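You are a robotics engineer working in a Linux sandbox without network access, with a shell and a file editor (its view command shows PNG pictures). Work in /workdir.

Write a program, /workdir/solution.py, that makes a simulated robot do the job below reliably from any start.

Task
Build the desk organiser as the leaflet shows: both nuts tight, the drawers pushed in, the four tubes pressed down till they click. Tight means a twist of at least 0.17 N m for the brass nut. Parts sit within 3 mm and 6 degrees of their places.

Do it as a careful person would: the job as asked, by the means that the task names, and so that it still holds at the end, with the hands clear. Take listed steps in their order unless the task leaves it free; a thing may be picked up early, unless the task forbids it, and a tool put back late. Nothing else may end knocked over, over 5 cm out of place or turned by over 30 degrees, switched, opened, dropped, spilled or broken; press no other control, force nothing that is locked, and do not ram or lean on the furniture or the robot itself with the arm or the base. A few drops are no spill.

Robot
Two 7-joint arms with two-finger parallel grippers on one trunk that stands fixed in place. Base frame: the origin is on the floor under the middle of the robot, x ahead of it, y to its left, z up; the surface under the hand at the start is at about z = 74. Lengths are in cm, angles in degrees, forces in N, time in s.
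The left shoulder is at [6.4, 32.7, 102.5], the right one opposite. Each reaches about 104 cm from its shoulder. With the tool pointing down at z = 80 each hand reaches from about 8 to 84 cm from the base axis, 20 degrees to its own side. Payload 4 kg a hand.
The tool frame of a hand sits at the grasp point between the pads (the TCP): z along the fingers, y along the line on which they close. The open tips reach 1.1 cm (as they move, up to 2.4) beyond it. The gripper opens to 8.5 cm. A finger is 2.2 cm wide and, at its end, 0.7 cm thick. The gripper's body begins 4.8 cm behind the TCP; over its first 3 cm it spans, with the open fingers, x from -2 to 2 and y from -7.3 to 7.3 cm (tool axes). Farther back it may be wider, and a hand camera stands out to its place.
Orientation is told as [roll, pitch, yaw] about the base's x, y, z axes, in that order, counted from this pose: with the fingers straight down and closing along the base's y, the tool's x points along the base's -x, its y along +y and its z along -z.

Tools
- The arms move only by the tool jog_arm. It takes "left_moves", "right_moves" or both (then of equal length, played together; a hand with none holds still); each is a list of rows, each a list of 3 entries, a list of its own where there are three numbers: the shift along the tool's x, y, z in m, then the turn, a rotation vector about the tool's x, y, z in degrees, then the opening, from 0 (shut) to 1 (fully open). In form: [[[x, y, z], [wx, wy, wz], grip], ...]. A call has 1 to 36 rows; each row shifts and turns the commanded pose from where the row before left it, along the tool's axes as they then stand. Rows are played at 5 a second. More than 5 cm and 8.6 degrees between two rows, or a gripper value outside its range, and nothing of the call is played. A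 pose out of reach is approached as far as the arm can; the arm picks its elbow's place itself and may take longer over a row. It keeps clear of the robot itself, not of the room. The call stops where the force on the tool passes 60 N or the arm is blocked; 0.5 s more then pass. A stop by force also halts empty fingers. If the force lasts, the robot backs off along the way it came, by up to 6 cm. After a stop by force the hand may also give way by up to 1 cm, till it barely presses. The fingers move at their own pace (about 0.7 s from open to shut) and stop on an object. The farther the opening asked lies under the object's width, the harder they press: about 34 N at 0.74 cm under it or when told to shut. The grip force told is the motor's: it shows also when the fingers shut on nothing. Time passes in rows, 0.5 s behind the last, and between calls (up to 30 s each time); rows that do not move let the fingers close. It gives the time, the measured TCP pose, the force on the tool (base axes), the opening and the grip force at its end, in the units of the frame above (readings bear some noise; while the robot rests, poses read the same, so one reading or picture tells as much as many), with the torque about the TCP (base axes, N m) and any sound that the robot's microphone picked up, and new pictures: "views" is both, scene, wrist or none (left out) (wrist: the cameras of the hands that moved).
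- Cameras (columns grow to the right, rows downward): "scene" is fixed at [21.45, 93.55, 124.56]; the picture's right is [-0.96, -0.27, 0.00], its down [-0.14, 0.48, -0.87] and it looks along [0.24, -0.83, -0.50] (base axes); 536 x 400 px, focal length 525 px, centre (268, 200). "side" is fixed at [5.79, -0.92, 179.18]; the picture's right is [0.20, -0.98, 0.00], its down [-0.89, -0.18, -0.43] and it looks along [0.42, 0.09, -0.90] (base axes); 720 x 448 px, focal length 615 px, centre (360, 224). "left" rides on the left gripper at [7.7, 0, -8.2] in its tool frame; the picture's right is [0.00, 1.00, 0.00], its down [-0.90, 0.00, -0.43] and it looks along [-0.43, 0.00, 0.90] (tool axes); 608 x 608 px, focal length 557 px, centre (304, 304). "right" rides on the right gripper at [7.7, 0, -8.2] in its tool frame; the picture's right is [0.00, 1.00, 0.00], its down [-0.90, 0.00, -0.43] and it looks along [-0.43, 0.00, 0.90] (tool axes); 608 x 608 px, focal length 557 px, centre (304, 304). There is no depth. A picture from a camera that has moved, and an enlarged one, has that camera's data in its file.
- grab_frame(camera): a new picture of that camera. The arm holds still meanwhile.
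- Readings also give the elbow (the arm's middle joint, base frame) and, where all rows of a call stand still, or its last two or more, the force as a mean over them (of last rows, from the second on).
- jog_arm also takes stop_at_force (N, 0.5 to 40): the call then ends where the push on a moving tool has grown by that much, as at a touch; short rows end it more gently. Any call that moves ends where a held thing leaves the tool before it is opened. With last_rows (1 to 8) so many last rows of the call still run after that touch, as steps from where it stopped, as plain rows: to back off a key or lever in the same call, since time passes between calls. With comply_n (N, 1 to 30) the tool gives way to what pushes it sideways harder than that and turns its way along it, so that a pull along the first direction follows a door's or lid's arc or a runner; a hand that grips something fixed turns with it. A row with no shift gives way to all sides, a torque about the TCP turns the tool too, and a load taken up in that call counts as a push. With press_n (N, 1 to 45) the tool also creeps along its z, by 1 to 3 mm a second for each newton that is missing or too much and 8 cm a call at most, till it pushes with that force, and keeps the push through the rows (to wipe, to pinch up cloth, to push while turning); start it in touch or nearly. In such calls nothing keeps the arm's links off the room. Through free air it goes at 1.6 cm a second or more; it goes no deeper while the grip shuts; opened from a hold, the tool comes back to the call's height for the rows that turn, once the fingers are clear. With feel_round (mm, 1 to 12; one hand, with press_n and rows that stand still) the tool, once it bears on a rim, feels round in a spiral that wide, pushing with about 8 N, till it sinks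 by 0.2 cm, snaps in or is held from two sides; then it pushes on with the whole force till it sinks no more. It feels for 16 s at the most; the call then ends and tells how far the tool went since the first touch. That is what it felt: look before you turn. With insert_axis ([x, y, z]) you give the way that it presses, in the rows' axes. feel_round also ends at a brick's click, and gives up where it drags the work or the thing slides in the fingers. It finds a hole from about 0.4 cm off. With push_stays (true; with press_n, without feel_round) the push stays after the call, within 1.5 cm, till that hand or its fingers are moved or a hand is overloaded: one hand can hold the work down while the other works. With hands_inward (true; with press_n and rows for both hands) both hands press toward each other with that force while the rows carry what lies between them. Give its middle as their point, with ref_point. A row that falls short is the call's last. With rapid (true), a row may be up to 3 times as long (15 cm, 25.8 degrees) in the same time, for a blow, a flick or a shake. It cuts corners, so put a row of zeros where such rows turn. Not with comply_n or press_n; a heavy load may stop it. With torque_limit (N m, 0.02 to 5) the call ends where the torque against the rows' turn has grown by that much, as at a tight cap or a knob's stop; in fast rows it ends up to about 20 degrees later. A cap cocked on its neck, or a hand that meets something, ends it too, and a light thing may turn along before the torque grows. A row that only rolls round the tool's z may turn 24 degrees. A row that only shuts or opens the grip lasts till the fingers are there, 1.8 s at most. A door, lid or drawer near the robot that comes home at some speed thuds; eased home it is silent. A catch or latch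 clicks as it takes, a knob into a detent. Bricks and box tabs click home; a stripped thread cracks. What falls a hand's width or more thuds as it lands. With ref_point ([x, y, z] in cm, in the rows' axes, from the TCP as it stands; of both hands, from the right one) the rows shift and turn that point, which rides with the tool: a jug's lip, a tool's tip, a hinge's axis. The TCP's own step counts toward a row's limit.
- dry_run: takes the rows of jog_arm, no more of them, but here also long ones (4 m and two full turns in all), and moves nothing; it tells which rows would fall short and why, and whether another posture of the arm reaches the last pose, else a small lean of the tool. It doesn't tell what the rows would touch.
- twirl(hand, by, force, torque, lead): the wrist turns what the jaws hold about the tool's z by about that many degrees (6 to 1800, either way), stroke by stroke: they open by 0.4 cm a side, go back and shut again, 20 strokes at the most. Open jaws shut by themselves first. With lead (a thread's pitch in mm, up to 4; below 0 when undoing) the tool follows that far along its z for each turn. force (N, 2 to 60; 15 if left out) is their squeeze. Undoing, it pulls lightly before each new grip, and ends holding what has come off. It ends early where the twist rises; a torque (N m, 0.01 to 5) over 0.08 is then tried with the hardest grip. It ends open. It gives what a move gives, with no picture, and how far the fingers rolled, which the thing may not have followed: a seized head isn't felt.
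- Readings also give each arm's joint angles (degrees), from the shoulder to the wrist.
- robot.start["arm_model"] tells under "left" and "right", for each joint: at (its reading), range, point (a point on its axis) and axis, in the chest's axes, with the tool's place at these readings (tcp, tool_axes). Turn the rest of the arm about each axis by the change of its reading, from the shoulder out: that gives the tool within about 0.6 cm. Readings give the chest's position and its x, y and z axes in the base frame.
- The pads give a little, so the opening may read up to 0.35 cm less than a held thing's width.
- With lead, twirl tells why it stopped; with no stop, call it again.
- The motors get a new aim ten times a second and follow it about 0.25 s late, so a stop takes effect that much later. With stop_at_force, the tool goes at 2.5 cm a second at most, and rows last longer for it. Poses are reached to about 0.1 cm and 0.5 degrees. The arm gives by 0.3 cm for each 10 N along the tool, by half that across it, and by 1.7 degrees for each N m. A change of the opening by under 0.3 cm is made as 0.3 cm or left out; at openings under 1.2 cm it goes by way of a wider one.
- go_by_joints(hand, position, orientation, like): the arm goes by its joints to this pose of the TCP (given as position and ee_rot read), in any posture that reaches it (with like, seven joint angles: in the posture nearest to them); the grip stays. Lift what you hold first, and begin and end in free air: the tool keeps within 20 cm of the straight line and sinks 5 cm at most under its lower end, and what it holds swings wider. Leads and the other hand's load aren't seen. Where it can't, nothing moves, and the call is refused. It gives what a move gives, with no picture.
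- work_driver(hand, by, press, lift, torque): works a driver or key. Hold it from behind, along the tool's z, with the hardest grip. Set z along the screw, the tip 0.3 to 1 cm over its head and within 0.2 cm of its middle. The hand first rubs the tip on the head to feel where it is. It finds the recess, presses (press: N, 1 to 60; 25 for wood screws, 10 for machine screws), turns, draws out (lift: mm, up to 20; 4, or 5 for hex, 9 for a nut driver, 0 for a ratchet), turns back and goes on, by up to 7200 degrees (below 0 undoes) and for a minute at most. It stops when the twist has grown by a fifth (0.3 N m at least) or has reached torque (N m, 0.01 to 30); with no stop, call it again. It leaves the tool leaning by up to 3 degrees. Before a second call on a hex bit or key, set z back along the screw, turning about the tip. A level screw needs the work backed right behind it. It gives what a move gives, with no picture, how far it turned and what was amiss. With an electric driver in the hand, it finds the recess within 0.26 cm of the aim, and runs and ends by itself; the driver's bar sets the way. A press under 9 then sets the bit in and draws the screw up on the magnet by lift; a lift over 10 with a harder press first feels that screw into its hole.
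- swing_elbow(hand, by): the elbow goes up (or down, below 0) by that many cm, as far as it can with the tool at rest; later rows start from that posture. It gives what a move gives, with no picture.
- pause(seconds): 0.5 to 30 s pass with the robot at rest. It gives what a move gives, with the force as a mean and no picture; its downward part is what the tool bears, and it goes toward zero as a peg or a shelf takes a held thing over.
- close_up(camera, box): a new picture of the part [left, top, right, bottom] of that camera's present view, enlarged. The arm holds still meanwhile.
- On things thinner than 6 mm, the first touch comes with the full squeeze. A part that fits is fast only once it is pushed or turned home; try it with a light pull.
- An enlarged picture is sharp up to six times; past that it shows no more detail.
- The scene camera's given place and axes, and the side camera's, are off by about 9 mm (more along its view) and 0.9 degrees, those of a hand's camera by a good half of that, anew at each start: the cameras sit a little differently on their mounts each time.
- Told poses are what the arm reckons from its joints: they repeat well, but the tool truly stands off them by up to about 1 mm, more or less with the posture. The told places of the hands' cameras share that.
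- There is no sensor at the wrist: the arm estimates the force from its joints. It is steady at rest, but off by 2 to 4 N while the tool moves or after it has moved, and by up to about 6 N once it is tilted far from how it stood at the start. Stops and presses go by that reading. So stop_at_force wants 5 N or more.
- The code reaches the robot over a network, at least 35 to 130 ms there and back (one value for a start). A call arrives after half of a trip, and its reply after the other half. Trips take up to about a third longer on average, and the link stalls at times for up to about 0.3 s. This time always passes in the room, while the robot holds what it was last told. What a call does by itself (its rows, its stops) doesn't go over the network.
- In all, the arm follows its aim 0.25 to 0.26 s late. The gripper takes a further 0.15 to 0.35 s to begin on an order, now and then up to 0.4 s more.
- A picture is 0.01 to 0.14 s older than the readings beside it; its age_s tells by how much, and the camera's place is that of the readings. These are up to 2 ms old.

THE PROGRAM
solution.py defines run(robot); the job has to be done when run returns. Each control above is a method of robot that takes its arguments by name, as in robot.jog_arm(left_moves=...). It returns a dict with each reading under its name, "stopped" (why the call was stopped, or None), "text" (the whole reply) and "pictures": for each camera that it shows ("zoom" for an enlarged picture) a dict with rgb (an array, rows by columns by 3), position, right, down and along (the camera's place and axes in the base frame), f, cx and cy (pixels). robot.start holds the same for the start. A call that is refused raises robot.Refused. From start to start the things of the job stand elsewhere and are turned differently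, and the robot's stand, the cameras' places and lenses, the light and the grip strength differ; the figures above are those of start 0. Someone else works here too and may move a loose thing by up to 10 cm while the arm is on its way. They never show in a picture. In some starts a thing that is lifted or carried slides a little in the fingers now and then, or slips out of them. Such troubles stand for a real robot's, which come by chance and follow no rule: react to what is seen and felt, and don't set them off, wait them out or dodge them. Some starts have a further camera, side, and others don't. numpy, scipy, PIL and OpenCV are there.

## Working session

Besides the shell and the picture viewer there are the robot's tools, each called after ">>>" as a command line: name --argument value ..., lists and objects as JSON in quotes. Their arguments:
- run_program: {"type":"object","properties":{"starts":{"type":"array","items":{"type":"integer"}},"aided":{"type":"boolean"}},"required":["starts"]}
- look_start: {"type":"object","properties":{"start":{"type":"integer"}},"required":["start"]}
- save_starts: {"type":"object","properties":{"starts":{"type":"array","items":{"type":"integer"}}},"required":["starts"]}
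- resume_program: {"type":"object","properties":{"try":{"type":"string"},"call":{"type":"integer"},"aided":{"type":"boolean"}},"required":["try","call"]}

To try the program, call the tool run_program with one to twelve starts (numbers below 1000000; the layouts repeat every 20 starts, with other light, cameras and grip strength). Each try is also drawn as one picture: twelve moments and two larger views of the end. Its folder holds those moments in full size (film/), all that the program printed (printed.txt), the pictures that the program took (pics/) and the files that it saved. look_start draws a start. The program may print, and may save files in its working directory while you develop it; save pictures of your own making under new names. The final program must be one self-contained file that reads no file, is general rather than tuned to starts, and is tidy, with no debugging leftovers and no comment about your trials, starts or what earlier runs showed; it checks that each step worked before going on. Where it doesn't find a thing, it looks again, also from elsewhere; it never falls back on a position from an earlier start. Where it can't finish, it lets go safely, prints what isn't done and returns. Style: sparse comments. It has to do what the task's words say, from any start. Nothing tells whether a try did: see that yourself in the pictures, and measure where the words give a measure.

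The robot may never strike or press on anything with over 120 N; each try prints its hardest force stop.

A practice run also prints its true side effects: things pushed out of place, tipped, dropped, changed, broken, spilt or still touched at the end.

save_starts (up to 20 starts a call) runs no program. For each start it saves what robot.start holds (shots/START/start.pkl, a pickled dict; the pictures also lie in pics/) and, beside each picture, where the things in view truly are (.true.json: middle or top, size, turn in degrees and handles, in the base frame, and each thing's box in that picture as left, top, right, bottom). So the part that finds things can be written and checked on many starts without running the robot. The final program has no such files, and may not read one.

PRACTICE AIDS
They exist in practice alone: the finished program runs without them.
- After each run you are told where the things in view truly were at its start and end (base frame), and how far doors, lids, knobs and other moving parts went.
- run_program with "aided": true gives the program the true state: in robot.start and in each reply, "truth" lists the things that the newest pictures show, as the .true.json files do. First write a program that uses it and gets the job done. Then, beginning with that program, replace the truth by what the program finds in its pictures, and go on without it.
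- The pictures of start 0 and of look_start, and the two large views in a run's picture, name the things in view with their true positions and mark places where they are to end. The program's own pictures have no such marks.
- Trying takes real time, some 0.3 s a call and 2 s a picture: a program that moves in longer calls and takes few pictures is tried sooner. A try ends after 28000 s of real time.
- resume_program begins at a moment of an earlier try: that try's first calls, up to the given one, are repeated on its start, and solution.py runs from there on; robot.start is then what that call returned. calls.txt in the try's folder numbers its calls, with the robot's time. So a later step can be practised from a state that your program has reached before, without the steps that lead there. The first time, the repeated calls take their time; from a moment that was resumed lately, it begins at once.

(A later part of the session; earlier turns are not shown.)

```bash
cd /workdir && sed -n 30,100p src/e_vision.py; cat src/g_grasps.py
```

```text
        self.tool = Pose(tcp, axes @ CAMERA.R.T)
        self.camera = self.tool @ mount
        self.f, self.centre = picture["f"], vec(picture["cx"], picture["cy"]) - 0.5
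        self.rgb, self.fingers = np.asarray(picture["rgb"]), gripper(opening)
        self.white = white_of([self.rgb]) if white is None else white
        self.size = vec(*self.rgb.shape[1::-1])
        self.smooth = cv2.GaussianBlur(np.float32(self.rgb), (0, 0), 0.8) + 12
        self.paints = {}

    def project(self, points):
        q = (points - self.camera.p) @ self.camera.R
        return q[..., :2] / np.maximum(q[..., 2:], 0.5) * self.f + self.centre

    def on_level(self, pixels, z):
        pixels = np.atleast_2d(pixels)
        rays = lifted((pixels - self.centre) / self.f, 1) @ self.camera.R.T
        return self.camera.p + rays * ((z - self.camera.p[2]) / np.minimum(rays[:, 2:], -0.05))

    def inside(self, pixels, border=3):
        return ((pixels > border) & (pixels < self.size - 1 - border)).all(-1)

    def scale(self, point):
        return self.f / max(norm(point - self.camera.p), 1.0)

    def blind(self):
        """The fingers and the picture's border."""
        mask = np.ones(self.rgb.shape[:2], np.uint8)
        mask[2:-2, 2:-2] = 0
        for prism in self.fingers.prisms[5:]:
            cv2.fillConvexPoly(mask, cv2.convexHull(np.int32(self.project(self.tool @ prism.corners))), 1)
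        return cv2.dilate(mask, np.ones((5, 5), np.uint8)) > 0

    def chroma(self):
        logs = np.log(cv2.GaussianBlur(np.float32(self.rgb), (0, 0), 1.1) / np.float32(self.white) + 0.06)
        return logs[..., :2] - logs[..., 1:]

    def paint(self, name):
        """How well each pixel matches the paint, from 0 to 1."""
        if name not in self.paints:
            a, b, width = map(np.float32, PAINTS[name])
            d = self.chroma - a
            d -= np.clip(d @ (b - a) / ((b - a) @ (b - a)), 0, 1)[..., None] * (b - a)
            match = 1 / (1 + ((d * d).sum(2) / (1.7 * width) ** 2) ** 3)
            if name == "brass":
                glare = (self.smooth[..., 1] > 1.55 * self.white[1]) & (self.chroma[..., 1] > 0.08) & (self.chroma[..., 0] < 0.1)
                match = np.maximum(match, np.float32(0.8) * glare)
            self.paints[name] = np.where(self.blind, np.float32(0.5), match)
        return self.paints[name]

    def edge_gaps(self):
        """For each direction, the distance from each pixel to the next edge that runs across it."""
        tones = cv2.transform(np.log(self.smooth), TONES)
        dx, dy = (cv2.Sobel(tones, -1, *d, scale=0.125) for d in ((1, 0), (0, 1)))
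        xx, yy, xy = (dx * dx).sum(2), (dy * dy).sum(2), (dx * dy).sum(2)
        way = 0.5 * np.arctan2(2 * xy, xx - yy)
        size = np.sqrt(np.hypot(2 * xy, xx - yy))
        low = max(0.018, 2.5 * float(np.median(size)))
        edges = cv2.Canny(*(np.int16(1000 * size * f(way)) for f in (np.cos, np.sin)), 1000 * low, 1800 * low, L2gradient=True)
        edges = (edges > 0) & ~self.blind
        return np.array([cv2.distanceTransform(np.uint8(~(edges & (abs(wrap(way / np.pi * DIRECTIONS - k, DIRECTIONS)) < 0.95))),
                                               cv2.DIST_L2, 3) for k in range(DIRECTIONS)])

    def cells(self, pixels):
        column, row = np.moveaxis(np.clip(pixels + 0.5, 0, self.size - 1).astype(int), -1, 0)
        return row, column

    def sample(self, image, points):
        """The image's values where the points show, and -1 for those out of sight."""


class Grasp:
    """A way to hold a part: the tips end depth beyond the point, and the pads' middle lies aside of it."""

    def __init__(self, point, closing, approach, depth, width, spare, cost=0.0, fine=True, aside=0.0):
        R = np.array([np.cross(closing, approach), closing, approach]).T
        self.point = np.array(point, float)
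        self.tool = Pose(self.point + R @ vec(aside, 0, depth - tip_reach(width)), R)
        self.width, self.opening, self.cost, self.fine = width, min(width + spare, FULL_OPENING), cost, fine


def leaning(point, closing, approach, leans, depth, width, spare, cost=0.0, fine=True, aside=0.0):
    """Grasps that lean about the closing line, each with the camera on either side."""
    return [Grasp(point, way * closing, turn(closing, lean) @ approach, depth, width, spare, cost, fine, way * aside)
            for lean in leans for way in (1, -1)]


def by_edges(point, closing, width, aside=0.0):
    """Grasps on a plate that lies flat."""
    return [g for face in (Y, -Y) for depth, spare, cost in ((0.24, 1.4, 1), (0.05, 0.8, 5))
            for g in leaning(point, closing, face, (0, 20, -20), depth, width, spare, cost, False, aside)]


def by_tab(x, length):
    return [g for face in (1, -1) for depth, cost in ((0.24, 6), (0.08, 9)) for lean, aside in ((0, 0.9), (15, 0.95), (-15, 1.0))
            for g in leaning((x, 0, -0.35), face * X, face * Y, (lean,), depth, length, 1.0, cost, False, -aside)]


@functools.lru_cache(maxsize=None)
def grasps(kind):
    few, many = (0, 15, -15, 30, -30), (0, 15, -15, 30, -30, 42, -42)
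    if kind == "wall":
        found = (leaning((0, 0, 2.4), Y, -Z, many, 0.8, 0.6, 1.8) + leaning((3.2, 0, 2.4), Y, -Z, (20, 35, 50), 0.6, 0.6, 1.8, 2)
                 + by_edges((0, 0, 2.1), Z, 4.2) + by_edges((-2.8, 0, 2.1), Z, 5.8) + by_tab(2.8, 2.0))
    elif kind == "cheek":
        found = (leaning((0, 0, 2.2), Y, -Z, many, 0.7, 0.6, 1.0) + leaning((0, 0, 3.4), Y, -Z, few, 0.3, 0.6, 1.0, 3)
                 + leaning((1.0, 0, 3.0), Y, -Z, (20, 35, 50), 0.7, 0.6, 1.0, 1.5)
                 + leaning((1.3, 0, 3.6), Y, -Z, (8, 18, 30), 0.3, 0.6, 1.0, 6)
                 + by_edges((0, 0, 1.3), X, 4.2) + by_tab(0, 2.4))
    elif kind == "divider":
        found = (leaning((0, 0, 5.4), Y, -Z, many, 0.7, 0.6, 1.8) + leaning((2.8, 0, 5.4), Y, -Z, (20, 35, 50), 0.6, 0.6, 1.8, 2)
                 + by_edges((-3.2, 0, 3.75), Z, 7.5, 0.5) + by_tab(0, 5.0))
    elif kind == "deck":
        found = leaning((0, 0, 5.6), Y, -Z, few, 0.7, 0.6, 2.4)
    elif kind == "drawer":
        found = [g for lean in (-45, -90) for g in leaning(KNOB + 0.5 * X, Y, X, (lean,), 0.35, 1.38, 1.6, 2, False, -0.55)]
        for side in (1, -1):
            found += (leaning((-2.4, 4.33 * side, 2.5), Y, -Z, (0, -15), 0.7, 0.4, 1.6)
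                      + leaning((-4.29, 2.3 * side, 2.5), X, -Z, (0,), 0.7, 0.44, 1.6, 0.5)
                      + leaning((4.28, 0.5 * side, 3.0), X, -Z, (-45 * side,), 0.5, 0.4, 1.6, 1, False)
                      + leaning((0, 4.33 * side, 3.0), Y, -Z, (-45,), 0.5, 0.4, 1.6, 1, False)
                      + leaning((0, 4.33 * side, 1.96), Z, -side * Y, (0,), 0.8, 3.87, 1.6, 2, False)
                      + leaning((-4.29, 2.6 * side, 1.96), Z, X, (0,), 0.8, 3.87, 1.6, 2, False))
    elif kind == "reel":
        found = (leaning((0, 0, 0), X, -Z, (0, 12, -12), 0.7, 4.8, 1.4) + leaning((0, 0, 1.6), Y, -Z, (0,), 0.25, 1.9, 1.2, 2)
                 + leaning((0, 0, 0), X, -Z, (30, 45, 60), 0.4, 4.8, 1.4, 1, False))
    elif kind == "nut":
        found = ([g for depth, cost in ((0.4, 3), (0.68, 0)) for lean in (0, 1.5, 3.5)
                  for g in leaning((0, 0, 0.9), Y, -Z, (lean,), depth, 2.45, 1.3, cost + 0.5 * lean)]
                 + leaning((0, 0, 0.9), Y, -Z, (15,), 0.3, 2.45, 1.3, 3, False)
                 + leaning((0, 0, 0.9), Y, -Z, (42, 50), 0.2, 2.45, 1.3, 0, False, 0.25)
                 + leaning((0, 0, 0.9), Y, -Z, (120, 125), 0.15, 2.45, 1.3, 0, False, -0.76))
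    else:
        length = TUBE_LENGTHS[kind]
        found = (leaning((0, 0, length - 1.8), Y, -Z, (0, 15, 28), 0.9, 2.95, 1.0)
                 + leaning((0, 0, 1.3), Y, -Z, (90, 105), 0.9, 2.95, 1.6, 0, False)
                 + leaning((0, 0, 1.3), Y, -Z, (90,), 0.35, 2.95, 0.8, 1, False)
                 + [g for z, cost in ((1.3, 1.5), (length / 2, 4), (length - 1.3, 4))
                    for g in leaning((0, 0, z), turn(Z, 7.5) @ Y, -Z, (90,), 0.28, 2.95, 0.7, cost, False)]
                 + leaning((0, 0, length / 2 - 0.4), Z, -X, (0,), 0.6, length + 0.8, 1.4, 4, False))
    return [g for g in found if room_between(gripper(g.opening), g.tool, SHAPES[kind], Pose()) > 0.1]


@functools.lru_cache(maxsize=None)
def likenesses(kind):
    """The turns that leave a part as it is."""
    half = Pose(R=turn(Z, 180))
    if kind in ROUND:
        spins = [Pose(R=turn(ROUND[kind], a)) for a in range(0, 360, 15)]
        return spins + [half @ s for s in spins] if kind == "reel" else spins
    if kind == "wall":
        over = Pose(WALL_HEIGHT * Z, turn(Y, 180))
        return [Pose(), half, over, half @ over]
    return [Pose(), half] if kind in ("cheek", "divider") else [Pose()]


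def nearest_likeness(kind, pose, near):
    return min((pose @ like for like in likenesses(kind)), key=lambda p: p.gap(near)[1])


def squared_up(kind, pose):
    """The same pose of a round part, spun so that a level grasp is among its likenesses."""
    if kind not in ROUND:
        return pose
    axis, level = pose.R @ ROUND[kind], np.cross(Z, pose.R @ ROUND[kind])
    if norm(level) < 0.15:
        return pose
    mine = pose.R @ (X if kind == "reel" else Y)
    return Pose(pose.p, turn(axis, np.degrees(np.arctan2(np.cross(mine, level) @ axis, mine @ level))) @ pose.R)


class Stance:
    """A hand at a part that lies, or is to lie, at a pose."""

    def __init__(self, hand, grasp, pose, cost):
        self.hand, self.grasp, self.pose, self.cost = hand, grasp, pose, cost
        self.tool = pose @ grasp.tool
        self.hover = hand.eased(self.tool.along(-HOVER))

    def reachable(self):
        return angle(self.tool.R[:, 2], -Z) < 25 or self.hand.can_go(self.hover, [self.tool], 92)


HOVER = 6.5


class Planner:
    """Finds stances that the arms reach and that keep the grippers off everything else."""

    def __init__(self, world, hands):
        self.world, self.hands = world, hands

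    def stances(self, kind, poses, hand, grasp, skip, most=1):
        options = [p @ like for p in poses for like in likenesses(kind)]
        options = sorted(((hand.strain(p @ grasp.tool), i) for i, p in enumerate(options)), key=lambda o: o[0]), options
        found = []
        for strain, i in options[0]:
            if strain == np.inf or (len(found) >= most and strain + grasp.cost > found[most - 1].cost):
                break
            stance = Stance(hand, grasp, options[1][i], strain + grasp.cost)
            if hand.strain(stance.hover) == np.inf:
                continue
            room = self.room(stance, skip)
            if room > 0.1:
                stance.cost += 3 * max(0.55 - room, 0) / 0.45
                found = sorted(found + [stance], key=lambda s: s.cost)
        return found[:most]

    def room(self, stance, skip):
        grasp, tool = stance.grasp, stance.tool
        room = self.world.room(gripper(grasp.opening), tool, skip)
        for shape, pose in ((gripper(grasp.width), tool), (gripper(grasp.opening), tool.along(-2)),
                            (gripper(grasp.opening), stance.hover), (gripper(grasp.opening), stance.hover.up(4))):
            if room > 0.1:
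                room = min(room, self.world.room(shape, pose, skip))
        return room

    def picks(self, thing, pose=None):
        pose = squared_up(thing.kind, pose or thing.pose)
        return [s for hand in self.hands for grasp in grasps(thing.kind)
                for s in self.stances(thing.kind, [pose], hand, grasp, [thing], 3 if pose.tilt < 100 else 10)]

    def direct(self, thing, picks, goals, fine=True):
        """Pairs of stances in which one hand takes the thing to one of the goals, best first."""
        pairs, places = [], {}
        for pick in sorted(picks, key=lambda s: s.cost):
            key = pick.hand, pick.grasp
            if (pick.grasp.fine or not fine) and not (len(pairs) > 5 and pick.cost > pairs[5][0]):
                if key not in places:
                    places[key] = self.stances(thing.kind, goals, *key, [thing], 3)
                pairs += [(pick.cost + place.cost + pick.tool.gap(place.tool)[1] / 150, pick, place)
                          for place in places[key] if pick.reachable and (fine or place.reachable)]
                pairs.sort(key=lambda p: p[0])
        return [p[1:] for p in pairs]

    def presses(self, thing, shift):
        """Hands and tool poses in which the shut fingertips, set on the thing's top, can draw it along, best first."""
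        shape, options = thing.shape, []
        for share in (0, 0.3, -0.3):
            spot = thing.pose @ (shape.middle + share * (shape.high - shape.low) * np.eye(3)[np.argmax(shape.high - shape.low)])
            column = spot + np.outer(np.arange(6, -3, -0.1), Z)
            top = column[np.argmax(clearance(shape.prisms, thing.pose.inv @ column) < 0.05)]
            for hand, yaw, pitch in itertools.product(self.hands, range(0, 360, 30), (0, 20, -20)):
                tool = tool_pose(top, yaw, pitch).along(-tip_reach(0))
                options.append((hand.strain(tool) + hand.strain(tool.shifted(shift)) + 6 * abs(share), hand, tool))
        for cost, hand, tool in sorted(options, key=lambda o: o[0]):
            path = [tool.along(-HOVER), tool.along(-2)] + [tool.shifted(k * shift).up(0.1) for k in (0, 0.33, 0.67, 1)]
            if cost < np.inf and all(self.world.room(gripper(0), pose, [thing]) > 0.2 for pose in path):
                yield hand, tool

    def clearings(self, thing):
        """Shifts over the table that nothing is in the way of, shortest first, each with the picks at its end."""
        def room(shift):
            return self.world.room(thing.shape, thing.pose.shifted(shift).up(0.2), [thing])

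        ways, least = [turn(Z, a) @ X for a in range(0, 360, 30)], min(room(0), 0.1) - 0.05
        for length in range(1, 11):
            ways = [way for way in ways if room(length * way) > least]
            for way in ways if length in (2, 4, 7, 10) else ():
                end = self.world.settled(thing.kind, thing.pose.shifted(length * way), [thing])
                if self.world.room(thing.shape, end.up(0.2), [thing]) > 0.1:
                    yield length * way, self.picks(thing, end)

    def meetings(self, kind, pick, places, spot):
        """Stances of both hands in which the other hand takes the part over for one of the places, best first."""
        giver, a, found = pick.hand, pick.grasp.tool, []
        for place, like in itertools.product([p for p in places if p.hand is not giver], likenesses(kind)):
            taker, grasp, b = place.hand, place.grasp, like @ place.grasp.tool
            down, across = unit(a.R[:, 2] + b.R[:, 2]), unit(a.R[:, 2] - b.R[:, 2])
            if not 50 < angle(a.R[:, 2], b.R[:, 2]) < 125:
                continue
            for yaw, lean in itertools.product((0, 25, -25), (0, -20)):
                R = (turn(Z, yaw) @ turn(Y, lean) @ np.array([-Z, -giver.sign * Y, -giver.sign * X]).T
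                     @ np.array([down, across, np.cross(down, across)]))
                pose = Pose(spot - R @ SHAPES[kind].middle, R)
                cost = giver.strain(pose @ a) + taker.strain(pose @ b) + place.cost + abs(yaw) / 100
                if cost < np.inf:
                    found.append((cost, Stance(giver, pick.grasp, pose, 0), Stance(taker, grasp, pose @ like, 0), place))
        for _, give, take, place in sorted(found, key=lambda f: f[0]):
            if all(room_between(gripper(p), give.tool.along(-i), gripper(q), take.tool.along(-j)) > 0.35
                   for p, i, q, j in ((give.grasp.width, 0, take.grasp.opening, 0), (give.grasp.opening, 0, take.grasp.width, 0),
                                      (give.grasp.width, 0, take.grasp.opening, 3), (give.grasp.opening, 3, take.grasp.width, 0))):
                yield give, take, place
```

```bash
cd /workdir && cat src/h_eyes.py src/i_handling.py
```

```text
KIT = {"divider": 1, "reel": 1, "drawer": 2, "wall": 3, "cheek": 2, "blue": 1, "pink": 1, "green": 1, "yellow": 1, "nut": 2}
# Views of the table: the spot from the floor's middle, the distance, the yaw and the pitch.
LOOKS = [[(-8, 28, 44, 0, 10), (-5, 31, 34, -50, 5), (-7, -31, 44, 0, 10), (4, -33, 44, 45, 5)],
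         [(-14, 29, 34, 40, 10), (-12, -34, 38, -30, 10), (8, -32, 38, 0, 15)]]


class Eyes:
    """Moving about over the table, and keeping the world up to date."""

    def __init__(self, robot):
        self.robot, self.world = robot, World()
        self.hands = self.left, self.right = Hand(robot, "left"), Hand(robot, "right")
        self.floor = self.deck = self.spare = None

    def other(self, hand):
        return self.right if hand is self.left else self.left

    def headroom(self, hand, start, goal):
        """The TCP's height at which the hand and its load pass over what stands between the two poses."""
        points = gripper(hand.width).corners
        if hand.load:
            points = np.vstack([points, hand.held @ hand.load.shape.corners])
        path = [start] + between(start, goal, step=3)
        points = np.vstack([points @ p.R.T for p in path])
        points = points[np.argsort(-np.hypot(*points[:, :2].T))]
        reach, low = np.hypot(*points[:, :2].T) + (3 if hand.load else 10), np.minimum.accumulate(points[:, 2])
        need = self.world.table - low[-1]
        for thing in self.world.things:
            hull = thing.pose @ thing.shape.hull
            gaps = np.min([np.hypot(*(hull - p.p)[:, :2].T) for p in path], axis=0)
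            over = np.searchsorted(-reach, -gaps)
            if thing.kind != "leaflet":
                need = (hull[:, 2] - low[over - 1])[over > 0].max(initial=need)
        return need + 2.0

    def go(self, hand, goal, then=(), alone=True):
        if alone:
            self.park(self.other(hand))
        hand.go(goal, then, self.headroom(hand, hand.aim, goal))

    def park(self, hand):
        spot = vec(26, 56 * hand.sign, 106)
        if norm(hand.aim.p - spot) > 3:
            upright = aligning(hand.aim.R[:, 2], -Z) @ hand.aim.R
            level = tool_pose(spot, heading(-upright[:, 0]))
            try:
                self.go(hand, level, alone=False)
            except Trouble:
                self.go(hand, tool_pose(spot), alone=False)

    def look_at(self, hand, target, distance, yaw=0.0, pitch=0.0):
        for more in range(0, 16, 3):
            pose = hand.eased(view_pose(target, distance + more, yaw, pitch), target, 69)
            if self.world.room(gripper(FULL_OPENING), pose) > 1.4:
                break
        self.go(hand, pose)
        return hand.look()

    def looker(self, spot):
        """The free hand that is nearer to the spot, with its fingers out of the way."""
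        hand = min(self.hands, key=lambda h: norm(h.arm.shoulder - spot) + 1000 * bool(h.load))
        hand.set_opening(FULL_OPENING)
        return hand

    def watch(self, busy, target, bearing):
        """Brings the free hand's camera to look at the busy hand's work, from about that bearing on its own side."""
        hand, options = self.other(busy), []
        for yaw, pitch, distance in itertools.product(range(20, 111, 15), (-30, -20, -10, 0), (31, 35, 39, 44)):
            pose = view_pose(target, distance, self.floor.pose.yaw - hand.sign * yaw, pitch)
            options.append((hand.strain(pose) + ((pitch + 28) / 14) ** 2 + ((yaw - bearing) / 25) ** 2 + distance / 6, pose))
        for cost, pose in sorted(options, key=lambda o: o[0]):
            if (cost < np.inf and room_between(gripper(FULL_OPENING), pose, gripper(busy.width), busy.pose, 7) > 6
                    and self.world.room(gripper(FULL_OPENING), pose) > 1.4 and hand.can_go(pose, [], 92)):
                hand.set_opening(FULL_OPENING)
                self.go(hand, pose, alone=False)
                return hand
        raise Trouble(f"the {hand.side} camera cannot look at the work")

    def in_the_way(self, loads=True):
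        """The grippers and what they hold, as blockers."""
        return ([(gripper(h.width), h.pose, 0.15) for h in self.hands]
                + [(h.load.shape, h.pose @ h.held, 0.12) for h in self.hands if h.load and loads])

    def survey(self):
        world = self.world
        world.things.clear()
        for hand in self.hands:
            hand.set_opening(FULL_OPENING)
            hand.move(hand.aim.at_height(max(hand.aim.p[2], 104)))
        self.find_floor_and_deck()
        flats, heights = [self.floor, self.deck], []
        for hand in self.hands:
            middle = (self.floor.middle + self.deck.middle) / 2 + vec(0, 3 * hand.sign, -3.5)
            mine = []
            for yaw, pitch in ((0, -8), (-65, 0), (-20, 25), (55, 0), (25, -15), (-40, 10), (80, 10)):
                mine.append(self.look_at(hand, middle, 36, yaw * hand.sign, pitch))
                if len(mine) >= 4:
                    hand.mount, poses, agreed = calibrate(hand.mount, mine, flats)
                    if agreed >= 4:
                        break
            else:
                raise Trouble(f"the {hand.side} camera's pictures do not agree")
            hand.white = white_of([v.rgb for v in mine])
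            for thing, pose in zip(flats, poses):
                thing.pose = pose
            heights.append(poses[0].p[2])
            world.table = np.mean(heights)
        self.spare, self.floor.seat = self.deck.pose.p, Pose()
        world.add("leaflet", flat(*(self.floor.pose.p + 11.5 * X)))
        self.take_stock()

    def find_floor_and_deck(self):
        for hand, target in ((self.left, (50, 2)), (self.right, (48, -14)), (self.left, (48, 20)), (self.right, (62, 0))):
            view = self.look_at(hand, vec(*target, self.world.table), 52, 0, 5)
            for kind in ("deck", "floor"):
                if not self.world.all(kind):
                    fits = self.world.find(kind, [view], (20, -45), (85, 45), yaws=(-45, 45), loose=True)
                    if fits and fits[0].quality > 0.62 and fits[0].count > 250:
                        self.world.add(kind, flat(*fits[0].pose.p[:2], self.world.table, fits[0].pose.yaw))
            if self.world.all("floor") and self.world.all("deck"):
                self.floor, self.deck = self.world.all("floor") + self.world.all("deck")
                return
        raise Trouble("the floor and the deck were not found")

    def take_stock(self):
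        """Looks over both sides of the table, and from further places while something is missing."""
        base, views = vec(*self.floor.pose.p[:2], self.world.table + 2), []
        for looks in LOOKS:
            for hand in self.hands:
                hand.set_opening(FULL_OPENING)
                views += [self.look_at(hand, base + vec(x, y, 0), *rest) for x, y, *rest in looks if y * hand.sign > 0]
            if self.stock(views):
                break

    def stock(self, views):
        """Enters the boards and the loose parts that the pictures show; tells whether all are there."""
        world, middle, worst = self.world, self.floor.pose.p[:2], 1.0
        world.things = [t for t in world.things if t.seat or t.kind in ("deck", "leaflet")]
        for low, high in (((-32, 10), (22, 52)), ((-32, -52), (22, -10))):
            pose = world.find_board(views, middle + low, middle + high)
            if pose:
                world.add("board", pose)
        for leaflet in world.all("leaflet"):
            leaflet.pose = world.find_leaflet(views, middle + (8, -45), middle + (28, 45)) or leaflet.pose
        for kind, count in KIT.items():
            for loose in (False, True):
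                missing = count - len(world.all(kind))
                for fit in world.find(kind, views, middle - (30, 52), middle + (26, 48), count=missing, loose=loose) if missing else ():
                    world.add(kind, fit.pose)
                    worst = min(worst, fit.quality)
        return worst > 0.55 and all(len(world.all(kind)) == count for kind, count in {**KIT, "board": 2}.items())

    def seek(self, kind, near=None):
        """Looks for a loose part: round where it was last, then over the whole table."""
        def look(spot, distance, ways, reach, least):
            hand = self.looker(spot)
            views = [self.look_at(hand, spot, distance, yaw * hand.sign, pitch) for yaw, pitch in ways]
            return next(iter(self.world.find(kind, views, spot[:2] - reach, spot[:2] + reach, loose=True, least=least)), None)

        size = max(SHAPES[kind].radius - 6, 0)
        spots = [(self.floor.pose.p + vec(x, y, 0), 42) for x, y in ((-8, 0), (-7, 29), (-8, -30), (8, -36), (8, 10), (-12, -44))]
        for spot, distance in spots if near is None else [(near, 33 + size), *spots]:
            spot = vec(*spot[:2], self.world.table + 2)
            fit = look(spot, distance, ((10, 15), (-50, 15)), distance / 2, 0.38)
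            middle = fit and fit.pose @ fit.shape.middle
            if fit and (distance > 35 or fit.quality < 0.85 or norm((middle - spot)[:2]) > 7):
                fit = look(middle, 30 + size, ((0, 15), (-55, 0), (55, 0)), 4, SEEN)
            if fit:
                thing = self.world.add(kind, fit.pose)
                thing.seen_close = True
                return thing
        raise Trouble(f"no loose {kind} is to be seen")

    def fix_base(self, view):
        """Finds the organiser again in a picture."""
        world, extra = self.world, self.in_the_way()
        fit = world.fit_organiser(self.floor.pose, [view], extra)
        if fit.support < 0.8:
            fits = [world.fit_organiser(pose, [view], extra, 0.25) for pose in shoves(view, fit.shape, self.floor.pose, fit.blockers)]
            best = max(fits + [world.fit_organiser(fit.pose, [view], extra, slack=4)], key=lambda f: f.support)
            fit = best if best.support > fit.support + 0.05 else fit
        if fit.support < 0.62 or fit.count < 20:
            raise Lost("the organiser is not where it was")
        self.move_base(fit.pose)

    def find_base(self):
        """Looks for the organiser round where it was last."""
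        last, top = self.floor.pose, next((t for t in self.world.all("deck") if t.seat), self.floor)
        spots = lifted(grid(last.p[:2] - 13, last.p[:2] + 13, 1.0), last.p[2])
        hand = self.looker(last.p)
        for yaw, pitch in ((0, 5), (45, 10), (-45, 10)):
            view = self.look_at(hand, last.p + 3 * Z, 44, yaw, pitch)
            found = search(view, top.shape, top.seat, last.yaw + np.arange(-35, 36, 3.5), spots, 1.0)
            fits = [self.world.fit_organiser(pose @ top.seat.inv, [view], reach=0.8) for _, pose in found[:4]]
            fit = max(fits, key=lambda f: f.support, default=None)
            if fit and fit.support > 0.72:
                return self.move_base(self.world.fit_organiser(fit.pose, [view]).pose)
        raise Trouble("the organiser is not to be seen")

    def move_base(self, pose):
        self.floor.pose = pose
        for thing in self.world.things:
            if thing.seat:
                thing.pose = pose @ thing.seat


class Handler(Eyes):
    """Taking parts, passing them from hand to hand and setting them down."""

    def __init__(self, robot):
        super().__init__(robot)
        self.planner = Planner(self.world, self.hands)

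    def confirm(self, thing, pose, views):
        """Finds the thing near that pose in close pictures."""
        world, kind, spot = self.world, thing.kind, (pose @ thing.shape.middle)[:2]
        fit = world.refit(kind, pose, views, [thing])
        if fit.support < 0.75 and len(views) > 1:
            newest = world.refit(kind, pose, views[-1:], [thing])
            fit = fit if 0.45 < newest.support < fit.support else newest
        best = world.right_way_round(kind, fit, [thing])
        for other in world.find(kind, views[-1:], spot - 3, spot + 3, [thing], loose=True) if best.support < 0.8 else ():
            if other.support > max(best.support + 0.12, 0.7) and other.count > 0.6 * best.count / len(best.views):
                best = other
        if best.support < 0.55 or best.colour < 0.4:
            world.things.remove(thing)
            self.seek(kind, thing.middle)
            raise Trouble(f"the {kind} is not where it was")
        thing.pose, thing.seen_close = best.pose, True
        same = nearest_likeness(kind, best.pose, pose)
        if best is not fit and (same.gap(pose)[0] > 0.8 or same.gap(pose)[1] > 10):
            raise Trouble(f"the {kind} lies otherwise than it seemed")
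        return same

    def pick(self, thing, stance, later):
        hand, grasp = stance.hand, stance.grasp
        hand.set_opening(grasp.opening)
        self.go(hand, stance.hover, later)
        views = [hand.look()]
        pose = self.confirm(thing, stance.pose, views)
        hand.move((pose @ grasp.tool).along(-3.0))
        views.append(hand.look())
        pose = self.confirm(thing, pose, views)
        self.grip(hand, thing, grasp, pose)
        self.world.things.remove(thing)
        hand.move(hand.aim.up(1.5), step=0.5)

    def grip(self, hand, thing, grasp, pose):
        tool = pose @ grasp.tool
        hand.move(tool.along(-2.6))
        hand.touch(tool, 8, 0.5)
        if hand.pose.gap(tool)[0] > 0.3:
            raise Trouble(f"the fingers met something on their way to the {thing.kind}")
        hand.set_opening(0)
        if abs(hand.width - grasp.width) > 0.3:
            hand.set_opening(grasp.opening)
            raise Trouble(f"the fingers missed the {thing.kind}")
        held = hand.pose.inv @ pose
        R = aligning(held.R @ grasp.tool.R[:, 1], Y) @ held.R
        hand.load, hand.grasp, hand.held = thing, grasp, Pose(held @ grasp.point * (1, 0, 1) - R @ grasp.point, R)

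    def put_off(self, hand):
        """Enters the held part among the things on the table."""
        thing, hand.load = hand.load, None
        thing.pose = hand.pose @ hand.held
        self.world.things.append(thing)
        return thing

    def let_go(self, hand):
        hand.set_opening(hand.grasp.opening)
        hand.move(hand.aim.along(-HOVER))

    def feel_hold(self, hand, view, doubt=0.0):
        """Finds how the part sits in the fingers; tells whether it has slid or turned between the pads."""
        own = norm(view.tool.p - hand.pose.p) < 1
        tool = view.tool if own else hand.pose
        shape, pose, point = hand.load.shape, tool @ hand.held, hand.grasp.point
        blockers = [] if own else self.in_the_way(loads=False) + self.world.blockers()

        def fitted(start, down, swing):
            about = np.eye(6)
            about[:3, 3:] = -np.radians(np.cross(np.eye(3), point))
            turns = (0.7, swing, 0.5) if own or doubt else (0.3, swing, 0.15)
            prior = spread(vec(0.1, 0.06, down) + doubt, turns, (tool.inv @ start).R.T)
            if hand.load.kind in ROUND:
                prior[3:, 3:] += 10 * np.outer(ROUND[hand.load.kind], ROUND[hand.load.kind])
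            return Fit(shape, start, [view], about.T @ prior @ about, blockers, 0.25 + doubt)

        stayed = fitted(pose, 0.07, 1.5)
        fits = [fitted(p, 0.25, 4) for p in slides(view, shape, pose, point, tool, blockers, not own and stayed.support < 0.6)]
        fits = [f for f in fits if f.support > max(stayed.support + 0.06, 0.6)
                and (not own or (f.pose @ point - pose @ point) @ tool.R[:, 2] > -0.06)]
        fit = max(fits, key=lambda f: f.support, default=stayed)
        if fit.support < 0.5 or (hand.load.kind == "drawer" and fit.marks < -0.5):
            raise Trouble(f"the {hand.load.kind} is not made out in the fingers")
        hand.held = tool.inv @ fit.pose
        return fit is not stayed

    def look_at_hold(self, hand, target):
        """Lets the other hand's camera see the held part from the side, with the organiser as the mark."""
        square_on = hand.sign * (heading(hand.aim.R[:, 1]) - self.floor.pose.yaw)
        view, base = self.watch(hand, target, np.clip(wrap(square_on - 55, 180) + 55, 20, 75)).look(), self.floor.pose
        self.fix_base(view)
        shift = base @ self.floor.pose.inv
        if norm(shift @ target - target) < 0.4:
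            view.tool, view.camera = shift @ view.tool, shift @ view.camera
            self.move_base(base)
            self.feel_hold(hand, view)
        else:
            self.feel_hold(hand, view, 0.1)

    def pass_on(self, give, take, later):
        giver, taker = give.hand, take.hand
        thing = giver.load
        self.go(giver, give.tool, [give.hover])
        self.feel_hold(giver, giver.look())
        taker.set_opening(take.grasp.opening)
        pose = giver.pose @ giver.held @ give.pose.inv @ take.pose
        self.go(taker, (pose @ take.grasp.tool).along(-HOVER - 4), later, alone=False)
        views = []
        for back in (HOVER + 4, HOVER - 1, 3.0):
            taker.move((pose @ take.grasp.tool).along(-back))
            views.append(taker.look())
        fit = self.world.fit(thing.kind, pose, views, extra=self.in_the_way(loads=False), reach=0.3, slack=0.6)
        self.grip(taker, thing, take.grasp, fit.pose if fit.support > 0.65 else pose)
        giver.load = None
        giver.set_opening(give.grasp.opening)
        giver.move(giver.aim.along(-HOVER - 3))

    def set_down(self, hand, place):
        self.go(hand, place.tool.up(3), [place.tool, place.hover])
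        with contextlib.suppress(Trouble):
            self.feel_hold(hand, hand.look())
        below = (place.pose @ hand.load.shape.corners)[:, 2].min()
        low = min((hand.aim @ hand.held @ hand.load.shape.corners)[:, 2].min() - below,
                  (hand.aim @ gripper(hand.width).corners)[:, 2].min() - self.world.table - 0.05)
        hand.touch(hand.aim.up(-low), 7, 0.3)
        self.put_off(hand)
        self.let_go(hand)

    def free_spots(self, thing, near):
        """Places on the bare table with room for the thing and the fingers, nearest first."""
        spots = sorted(grid((-6, -12), (4, 12), 2) + near[:2], key=lambda s: norm((s - near[:2]) * (2, 1)))
        points = np.vstack([circle(r * (thing.shape.radius + 2), n=16) for r in (0.3, 0.65, 1)])
        return [s for s in spots if all(clearance(t.shape.prisms, t.pose.inv @ lifted(points + s, self.world.table + 0.6)).min() > 0.5
                                        for t in self.world.things if t is not thing)]

    def layings(self, thing):
        """For each way to rest, from upright on, poses on the free table: in front of the organiser, or close by."""
        spots = self.free_spots(thing, self.spare)[:2] + [s for s in self.free_spots(thing, thing.middle)[:1]
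                                                          if norm(s - thing.middle[:2]) < 5]
        for rest in sorted((r[0] for r in RESTS[thing.kind] if not r[3]), key=lambda r: r.tilt):
            yield [flat(*spot, self.world.table, yaw) @ rest for spot in spots
                   for yaw in (range(0, 360, 45) if rest.tilt or thing.kind != "nut" else (0,))]

    def put_away(self, hand):
        """Sets the held part down where it came from or on the free table."""
        thing = hand.load
        pose = hand.aim @ hand.held
        low = (pose @ thing.shape.corners)[:, 2].min() - self.world.table
        as_held = [Pose((*spot, pose.p[2] - low), pose.R) for spot in self.free_spots(thing, self.spare)[:3]]
        for goals in [[thing.pose], *self.layings(thing), as_held]:
            for place in self.planner.stances(thing.kind, goals, hand, hand.grasp, []):
                return self.set_down(hand, place)
        raise Trouble(f"there is no place to set the {thing.kind} down")

    def drag(self, thing, picks, suits):
        """Draws a part that the fingers cannot get round into the open, with the shut fingertips on its top."""
        roomier = (option for option in self.planner.clearings(thing) if len(option[1]) > len(picks) + 3)
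        for shift, _ in sorted(itertools.islice(roomier, 6), key=lambda o: not suits(o[1])):
            for hand, tool in itertools.islice(self.planner.presses(thing, shift), 4):
                later = [tool, tool.shifted(shift), tool.shifted(shift).along(-HOVER)]
                if hand.can_go(tool.along(-HOVER), later, 92):
                    hand.set_opening(0)
                    self.go(hand, tool.along(-HOVER), later)
                    hand.move(tool.along(-1))
                    hand.touch(tool.along(1), 5)
                    hand.play(between(hand.aim, hand.aim.shifted(shift), step=0.4), press_n=7, stop_at_force=18)
                    hand.reckon(afresh=True)
                    hand.move(hand.aim.along(-HOVER))
                    self.world.things.remove(thing)
                    self.seek(thing.kind, thing.middle + shift)
                    return True
        return False

    def relay(self, thing, picks, suits):
        """Sets a part down on the free table in a pose that suits, or from which it can be turned nearer to upright."""
        rests = list(self.layings(thing))
        for goals in rests:
            pairs = [pair for goal in goals for pair in self.planner.direct(thing, picks, [goal], fine=False)[:2]]
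            for pick, place in sorted(pairs, key=lambda p: p[0].cost + p[1].cost + p[0].pose.gap(p[1].pose)[0] / 10)[:24]:
                later = [pick.tool, pick.tool.up(HOVER), place.tool.up(HOVER), place.tool, place.hover]
                if pick.hand.can_go(pick.hover, later, 92):
                    then, tilt = self.planner.picks(thing, place.pose), place.pose.tilt
                    ahead = [p for poses in rests for p in poses[::3] if p.tilt + 20 < tilt < thing.pose.tilt + 20]
                    if suits(then) or self.planner.direct(thing, then, ahead, fine=False):
                        self.pick(thing, pick, later)
                        self.set_down(pick.hand, place)
                        return True
        return False
```

```bash
cd /workdir && cat src/j_builder.py
```

```text
PITCH, NUT_GAP, FREE_TURN, SNUG, TIGHT = 0.08, 0.45, 1770, 0.06, 0.25
DRAWER_OUT = 4.6


class Job:
    def __init__(self, name, kind, x, y, z):
        self.name, self.kind, self.seat = name, kind, flat(x, y, z)
        self.thing, self.turned, self.tries, self.presses = None, 0.0, 0, 0
        self.done = self.doubtful = self.checked = self.clicked = False
        # Where the hand lets go of the part.
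        self.first = self.seat.shifted({"drawer": -DRAWER_OUT * X, "nut": 0.35 * Z}.get(kind, 0))
        self.entry = {"deck": 1.8, "nut": 0.9, "reel": 1.7}.get(kind, 0.8)
        # From here the part does not hide the places that it goes into.
        self.peek = {"deck": vec(4, 0, 6), "wall": vec(0, -2 if y > 5 else 2, 3.2),
                     "drawer": vec(-6.5, 0, 5)}.get(kind, (self.entry + 2) * Z)


def leaflet_steps():
    return [[Job(f"{side} wall", "wall", 0, y, FLOOR_TOP) for side, y in (("right", -10), ("middle", 0), ("left", 10))],
            [Job("deck", "deck", 0, 0, FLOOR_TOP + WALL_HEIGHT)],
            [Job(f"{side} nut", "nut", *rod, DECK_TOP) for side, rod in zip(("left", "right"), RODS)],
            [Job(f"{side} drawer", "drawer", -0.5, y, FLOOR_TOP) for side, y in (("left", 5), ("right", -5))],
            [Job(f"{colour} tube", colour, *hole, DECK_TOP) for colour, hole in TUBE_HOLES.items()],
            [Job(f"{side} cheek", "cheek", 0, y, DECK_TOP) for side, y in (("inner", -2.8), ("outer", -5.6))]
            + [Job("divider", "divider", 0, -8.2, DECK_TOP)],
            [Job("reel", "reel", 0, -4.2, DECK_TOP + 3.1)]]


def rolls(tool):
    return [tool @ Pose(R=turn(Z, a)) for a in (85, 0, -85, 0)]


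class Builder(Handler):
    def __init__(self, robot):
        super().__init__(robot)
        self.steps = leaflet_steps()
        self.jobs, self.lost = sum(self.steps, []), []

    def build(self):
        self.persist("survey", self.survey)
        self.assemble()

    def assemble(self):
        for _ in range(3):
            for step in self.steps:
                self.take(step)
            self.persist("last look", self.review)
            if all(job.done for job in self.jobs):
                break

    def take(self, step):
        """A part that cannot be got at waits till the others of its step are out of the way."""
        for attempt in range(4):
            if attempt == 2:
                self.persist("new survey", self.take_stock)
            for job in step:
                if not job.done:
                    with contextlib.suppress(Blocked):
                        self.install(job)
            if all(job.done for job in step):
                return
        raise Trouble("a part cannot be got at")

    def install(self, job):
        def step():
            try:
                if not job.thing:
                    self.build_in(*self.fetch(job), job)
                if not job.checked:
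                    self.check(job, self.look_at(self.looker(job.thing.middle), job.thing.middle, 28, 0, -5))
                self.finish(job)
                job.done = True
            finally:
                job.doubtful = True

        self.persist(job.name, step)
        for hand in self.hands:
            hand.shunned.clear()

    def persist(self, name, step):
        trouble = None
        for _ in range(9):
            try:
                if trouble:
                    self.recover(trouble)
                return step()
            except (Trouble, self.robot.Refused) as error:
                print(f"{name}: {error}")
                if isinstance(error, Blocked):
                    raise
                trouble = error
        raise Trouble(f"{name}: given up")

    def leave(self):
        """Sets down what is still held and takes the hands clear."""
        def clear():
            for hand in self.hands:
                if hand.load:
                    self.put_away(hand)
            for hand in self.hands:
                self.park(hand)

        self.persist("clearing the hands", clear)

    def recover(self, trouble):
        """Backs the hands off and brings the world up to date."""
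        for hand in self.hands:
            try:
                hand.call("pause", seconds=0.5)
            except Dropped:
                self.lost.append((hand.load.kind, hand.pose.p))
                hand.load = None
        for hand in sorted(self.hands, key=lambda h: bool(h.load)):
            if hand.aim.p[2] < 97:
                hand.move(hand.aim.up(3) if hand.load else hand.aim.along(-HOVER))
        if isinstance(trouble, Lost):
            self.find_base()
        while self.lost:
            self.seek(*self.lost.pop())

    def goal(self, job):
        return self.floor.pose @ (job.first if job.kind == "drawer" else job.seat)

    def path_of(self, job, place):
        """The poses that the tool passes while it builds the part in."""
        start = place.tool.shifted(self.floor.pose.R @ job.peek)
        if job.kind == "drawer":
            return [start, start.at_height(place.tool.p[2]), place.tool, place.hover]
        return [start, place.tool.up(job.peek[2]), place.tool, *(rolls(place.tool) if job.kind == "nut" else ()), place.hover]

    def on_site(self, thing):
        """Whether a loose part lies on the organiser or before it, in the way of the next ones."""
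        x, y, _ = self.floor.pose.inv @ thing.middle
        return -18 < x < 7 and abs(y) < 14.5

    def fetch(self, job):
        """Gets a part for the job into a hand, in a grasp that it can be built in with."""
        for hand in self.hands:
            if hand.load:
                job.tries += 1
                for place in self.planner.stances(job.kind, [self.goal(job)], hand, hand.grasp, [], 3):
                    start, *later = self.path_of(job, place)
                    if hand.grasp.fine and job.tries % 4 and hand.can_go(start, later, 92):
                        return hand, place
                self.put_away(hand)
        for _ in range(6):
            while len(self.world.all(job.kind)) < KIT.get(job.kind, 1):
                self.seek(job.kind)
            loose = [t for t in self.world.all(job.kind) if not t.seat]
            options = []
            for thing in sorted([t for t in loose if self.on_site(t)] or loose,
                                key=lambda t: norm(t.middle - self.floor.pose.p) + t.pose.tilt):
                if thing.pose.tilt > 10 and not thing.seen_close:
                    self.world.things.remove(thing)
                    thing = self.seek(job.kind, thing.middle)
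                options.append((thing, self.planner.picks(thing)))
                for pick, later, meeting, place in self.ways(job, *options[-1]):
                    self.pick(thing, pick, later)
                    if meeting:
                        self.pass_on(*meeting)
                        job.doubtful = True
                    return place.hand, place
            if not any(remedy(t, picks, lambda then: any(self.ways(job, t, then)))
                       for remedy in (self.relay, self.drag) for t, picks in options):
                break
        raise Blocked(f"no way to hold the {job.name} was found")

    def ways(self, job, thing, picks):
        """Plans that take the thing to the job's place, in one hand or passed on to the other."""
        goals = [self.goal(job)]
        for pick, place in self.planner.direct(thing, picks, goals)[:8]:
            later = [pick.tool, pick.tool.up(HOVER), *self.path_of(job, place)]
            if pick.hand.can_go(pick.hover, later, 92):
                yield pick, later, None, place
        if job.kind in ("nut", "reel", "drawer", "deck"):
            return
        spot = vec(np.clip(self.spare[0], 40, 50), np.clip(self.spare[1], -6, 6), self.world.table + 17)
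        places = [s for hand in self.hands for grasp in grasps(job.kind) if grasp.fine
                  for s in self.planner.stances(job.kind, goals, hand, grasp, [thing], 2)]
        for pick in itertools.islice((p for p in sorted(picks, key=lambda s: s.cost) if p.reachable), 8):
            for give, take, place in itertools.islice(self.planner.meetings(job.kind, pick, places, spot), 16):
                first, second = [pick.tool, pick.tool.up(HOVER), give.tool, give.hover], [take.tool, *self.path_of(job, place)]
                if pick.hand.can_go(pick.hover, first, 92) and take.hand.can_go(take.hover, second, 92):
                    yield pick, first, (give, take, second), place

    def aim(self, hand, job, view, doubt=0.0):
        """Finds the organiser and the held part in a picture; gives the tool's pose with the part at its place."""
        job.doubtful |= self.feel_hold(hand, view, doubt)
        self.fix_base(view)
        return self.tool_for(job, hand, hand.pose @ hand.held)

    def tool_for(self, job, hand, near):
        return nearest_likeness(job.kind, self.goal(job), near) @ hand.held.inv

    def build_in(self, hand, place, job):
        if job.kind == "drawer":
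            return self.slide_in(hand, place, job)
        force, rest = {"nut": (6, 0.68), "reel": (6, 0.25)}.get(job.kind, (14, 0.36))
        self.go(hand, self.tool_for(job, hand, place.pose).shifted(self.floor.pose.R @ job.peek), self.path_of(job, place)[1:])
        goal = self.aim(hand, job, hand.look())
        hand.move(goal.up(job.peek[2]), goal.up(job.entry + 1.2))
        if job.doubtful and job.kind != "nut":
            self.look_at_hold(hand, self.goal(job).p + 2 * Z)
            goal = self.tool_for(job, hand, hand.pose @ hand.held)
        corners = hand.held @ hand.load.shape.corners
        heights = (goal @ corners)[:, 2]
        hand.settle(goal.up(job.entry + 0.4), corners[heights < heights.min() + 0.7])
        clicks = hand.clicks
        for radius in (0, 0.15, 0.25, 0.35):
            if radius:
                hand.wiggle(radius, min(force / 30, hand.aim.p[2] - goal.p[2]))
            hand.touch(goal.up(-0.3), force)
            if hand.pose.p[2] - goal.p[2] < rest or hand.clicks > clicks:
                break
        else:
            raise Trouble(f"the {job.kind} does not go into its place")
        if job.kind in TUBE_LENGTHS:
            if hand.clicks == clicks:
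                hand.touch(hand.aim.up(-3), 28, 0.15)
            job.clicked = hand.clicks > clicks
        elif job.kind != "nut" and hand.pose.p[2] < goal.p[2] - 0.19:
            hand.touch(goal.up(-0.8), force)
            if hand.pose.p[2] < goal.p[2] - 0.65:
                raise Trouble(f"the {job.kind} does not touch down where it should")
        self.enter(job, hand)
        if job.kind == "nut":
            self.twirl(hand, job, 360, SNUG)
        else:
            self.let_go(hand)
        self.check(job, hand.look())

    def enter(self, job, hand):
        """Counts the held part as built in."""
        job.thing, job.turned, job.checked = self.put_off(hand), 0.0, False
        job.thing.seat = job.first
        self.move_base(self.floor.pose)

    def slide_in(self, hand, place, job):
        """Enters the drawer under the other hand's camera; the organiser is too light to stop a wrong push."""
        def out(by, rise=0.14):
            return goal.shifted(self.floor.pose.R @ vec(-by, 0, rise))

        goal = self.tool_for(job, hand, place.pose)
        self.go(hand, out(6.5, 5), self.path_of(job, place)[1:])
        watcher = self.watch(hand, self.goal(job) @ vec(-2, 0, 3), 45)
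        goal = self.aim(hand, job, watcher.look(), 0.1)
        hand.move(out(6.5, 5), out(5.6, 0.6))
        for _ in range(2):
            goal = self.aim(hand, job, watcher.look(), 0.1)
            hand.settle(out(5.4), hand.held @ hand.load.shape.corners, self.floor.pose.R[:, 0])
        base = self.floor.pose
        try:
            for by in (3.4, 0):
                hand.touch(out(by), 8, 0.3)
                self.fix_base(watcher.look())
                if norm(hand.pose.p - out(by).p) > 0.5 or norm(self.floor.pose @ job.seat.p - base @ job.seat.p) > 0.3:
                    raise Trouble("the drawer does not go into its bay")
        except Trouble:
            hand.move(out(6.5))
            raise
        self.enter(job, hand)
        job.checked = True
        self.let_go(hand)

    def measure(self, job, thing, view, slack=2.0):
        """The part's fit in the picture, and its pose counted from its place."""
        others = [(t.shape, t.pose, -0.025) for t in self.world.things if t.seat and t is not thing] + self.in_the_way()
        fit = self.world.fit(job.kind, thing.pose, [view], [t for t in self.world.things if t.seat] + [thing], others, slack=slack)
        return fit, nearest_likeness(job.kind, (self.floor.pose @ job.seat).inv @ fit.pose, Pose())

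    def check(self, job, view):
        """Looks whether the part that was let go sits at its place."""
        self.fix_base(view)
        fit, off = self.measure(job, job.thing, view)
        miss = norm(off.p + job.seat.p - job.first.p)
        job.checked = job.clicked or (fit.support > 0.55 and miss < (0.45 if job.kind == "nut" else 0.25) and off.tilt < 4)
        if not job.checked:
            job.thing.seat, job.thing.pose, job.thing = None, fit.pose, None
            raise Trouble(f"the {job.kind} does not sit at its place")

    def finish(self, job):
        if job.kind == "drawer":
            self.push_home(job)
        elif job.kind in TUBE_LENGTHS and not job.clicked:
            self.press_down(job)
        elif job.kind == "nut":
            # A nut that bears on the deck alone levers its other end up, so both stop short of it at first.
            while job.turned < FREE_TURN:
                self.screw(job, min(720, FREE_TURN + 6 - job.turned), SNUG)
            other = next(j for j in self.jobs if j.kind == "nut" and j is not job)
            for nut, torque in ((job, SNUG), (other, TIGHT), (job, TIGHT), (other, TIGHT)) if other.thing else ():
                # A weak grip slips before the full twist; the lesser ones still leave a margin.
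                if not any(self.screw(nut, 640, share * torque) for share in (1, 1, 0.9, 0.82)):
                    raise Trouble(f"the {nut.name} does not get tight")

    def twirl(self, hand, job, by, torque):
        """Screws a nut on; tells whether the twist rose to the torque."""
        text = hand.call("twirl", by=by, force=20, torque=torque, lead=10 * PITCH)["text"]
        rolled = re.search(r"fingers rolled: (-?[\d.]+)", text)
        job.turned += float(rolled.group(1)) if rolled else by
        hand.opening = hand.width if hand.width > 3 else 0.0
        hand.set_opening(grasps("nut")[0].opening)
        hand.move(hand.aim.along(-3.5))
        if "nothing" in text:
            raise Trouble("the fingers lost the nut")
        return "rose to the torque" in text

    def come_to(self, job, choice, then):
        """Brings a hand over a part that is built in, ready for one of these grasps."""
        options = [s for hand in self.hands for grasp in choice
                   for s in self.planner.stances(job.kind, [job.thing.pose], hand, grasp, [job.thing], 5)]
        for stance in sorted(options, key=lambda s: s.cost + s.hand.aim.gap(s.tool)[0] / 30):
            later = [stance.tool, *then(stance.tool)]
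            if stance.hand.can_go(stance.hover, later, 92):
                stance.hand.set_opening(stance.grasp.opening)
                self.go(stance.hand, stance.tool.along(-3.5), later)
                return stance
        raise Trouble(f"no hand reaches the {job.name}")

    def press_down(self, job):
        """Takes hold of a tube that stands in its hole and presses it home."""
        stance = self.come_to(job, [g for g in grasps(job.kind) if g.fine], lambda tool: [tool.up(-1)])
        hand, clicks = stance.hand, stance.hand.clicks
        self.fix_base(hand.look())
        self.grip(hand, job.thing, stance.grasp, Pose(job.thing.pose.p, stance.pose.R))
        hand.load = None
        hand.touch(hand.aim.up(-3), 38, 0.15)
        self.let_go(hand)
        job.clicked, job.presses = hand.clicks > clicks, job.presses + 1
        if not job.clicked and job.presses < 3:
            raise Trouble("no click was heard")

    def screw(self, job, by, torque):
        """Turns a nut that is on its rod."""
        nut = job.thing
        nut.seat = job.seat.up(max(NUT_GAP - PITCH * job.turned / 360, 0))
        self.move_base(self.floor.pose)
        stance = self.come_to(job, grasps("nut")[:6], rolls)
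        hand = stance.hand
        view = hand.look()
        self.fix_base(view)
        fit, off = self.measure(job, nut, view)
        if fit.support < 0.55 or norm(off.p[:2]) > 0.3:
            self.world.things.remove(nut)
            job.thing = None
            raise Trouble("the nut is not on its rod")
        if off.p[2] - (nut.seat.p - job.seat.p)[2] > 0.22:
            job.turned -= 360
        tool = stance.tool.shifted(nut.pose.p - stance.pose.p)
        hand.settle(tool.along(-1.6))
        hand.touch(tool, 8, 0.4)
        if hand.pose.gap(tool)[0] > 0.3:
            raise Trouble("the fingers met something on their way to the nut")
        return self.twirl(hand, job, by, torque) and off.p[2] < 0.35

    def push_home(self, job):
        """Pushes the drawer in by its knob with the fingertips."""
        drawer = job.thing

        def pushing(out, pitch):
            R = tool_pose(KNOB, self.floor.pose.yaw, pitch).R
            return Pose(self.floor.pose @ job.seat @ (KNOB - vec(out, 0, 0.25)) - R @ vec(-1.1, 0, tip_reach(0)), R)

        def cost(option):
            hand, pitch = option
            room = self.world.room(gripper(0), pushing(0, pitch), [drawer])
            return hand.strain(pushing(0, pitch)) + hand.aim.gap(pushing(0, pitch))[0] / 15 + 10 * max(0.6 - room, 0)

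        hand, pitch = min(itertools.product(self.hands, (-4, -15, -30)), key=cost)
        hand.set_opening(0)
        out = job.seat.p[0] - drawer.seat.p[0]
        self.go(hand, pushing(out + 1.5, pitch), [pushing(0, pitch)])
        for beyond in (0.15, 0.3):
            hand.touch(pushing(-beyond, pitch), 8, 0.25)
            hand.move(pushing(2, pitch), pushing(4, pitch).up(14))
            view = hand.look()
            drawer.seat = job.seat
            self.move_base(self.floor.pose)
            self.fix_base(view)
            fit, off = self.measure(job, drawer, view, 0.1)
            if fit.support > 0.55 and fit.marks > 0 and norm(off.p[1:]) < 0.3 and off.p[0] > -0.15:
                return
            hand.move(pushing(2, pitch))
        raise Trouble("the drawer does not go in")

    def review(self):
        """Looks whether the parts that only rest in the organiser are still at their places."""
        middle = self.floor.pose @ vec(-2, -2, 6)
        hand, amiss = self.looker(middle), [job for job in self.jobs if job.kind in ("drawer", "cheek", "divider", "reel")]
        for yaw in (-15, -35, 55):
            view = self.look_at(hand, middle, 35, yaw)
            self.fix_base(view)
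            for job in list(amiss):
                fit, off = self.measure(job, job.thing, view, 0.3 if job.kind == "drawer" else 2)
                if fit.count < 20 or (fit.support > 0.5 and norm(off.p) < 0.3):
                    amiss.remove(job)
            if not amiss:
                return
        for job in amiss:
            print(f"{job.name}: no longer at its place")
            job.done = False
            if job.kind == "drawer":
                job.thing.seat = job.first
            else:
                self.world.things.remove(job.thing)
                job.thing = None


def run(robot):
    builder = Builder(robot)
    for step in (builder.build, builder.leave):
        try:
            step()
        except Trouble as error:
            print(error)
    left = [job.name for job in builder.jobs if not job.done or (job.kind in TUBE_LENGTHS and not job.clicked)]
    print("Not done: " + ", ".join(left) if left else "The organiser is built.")
```

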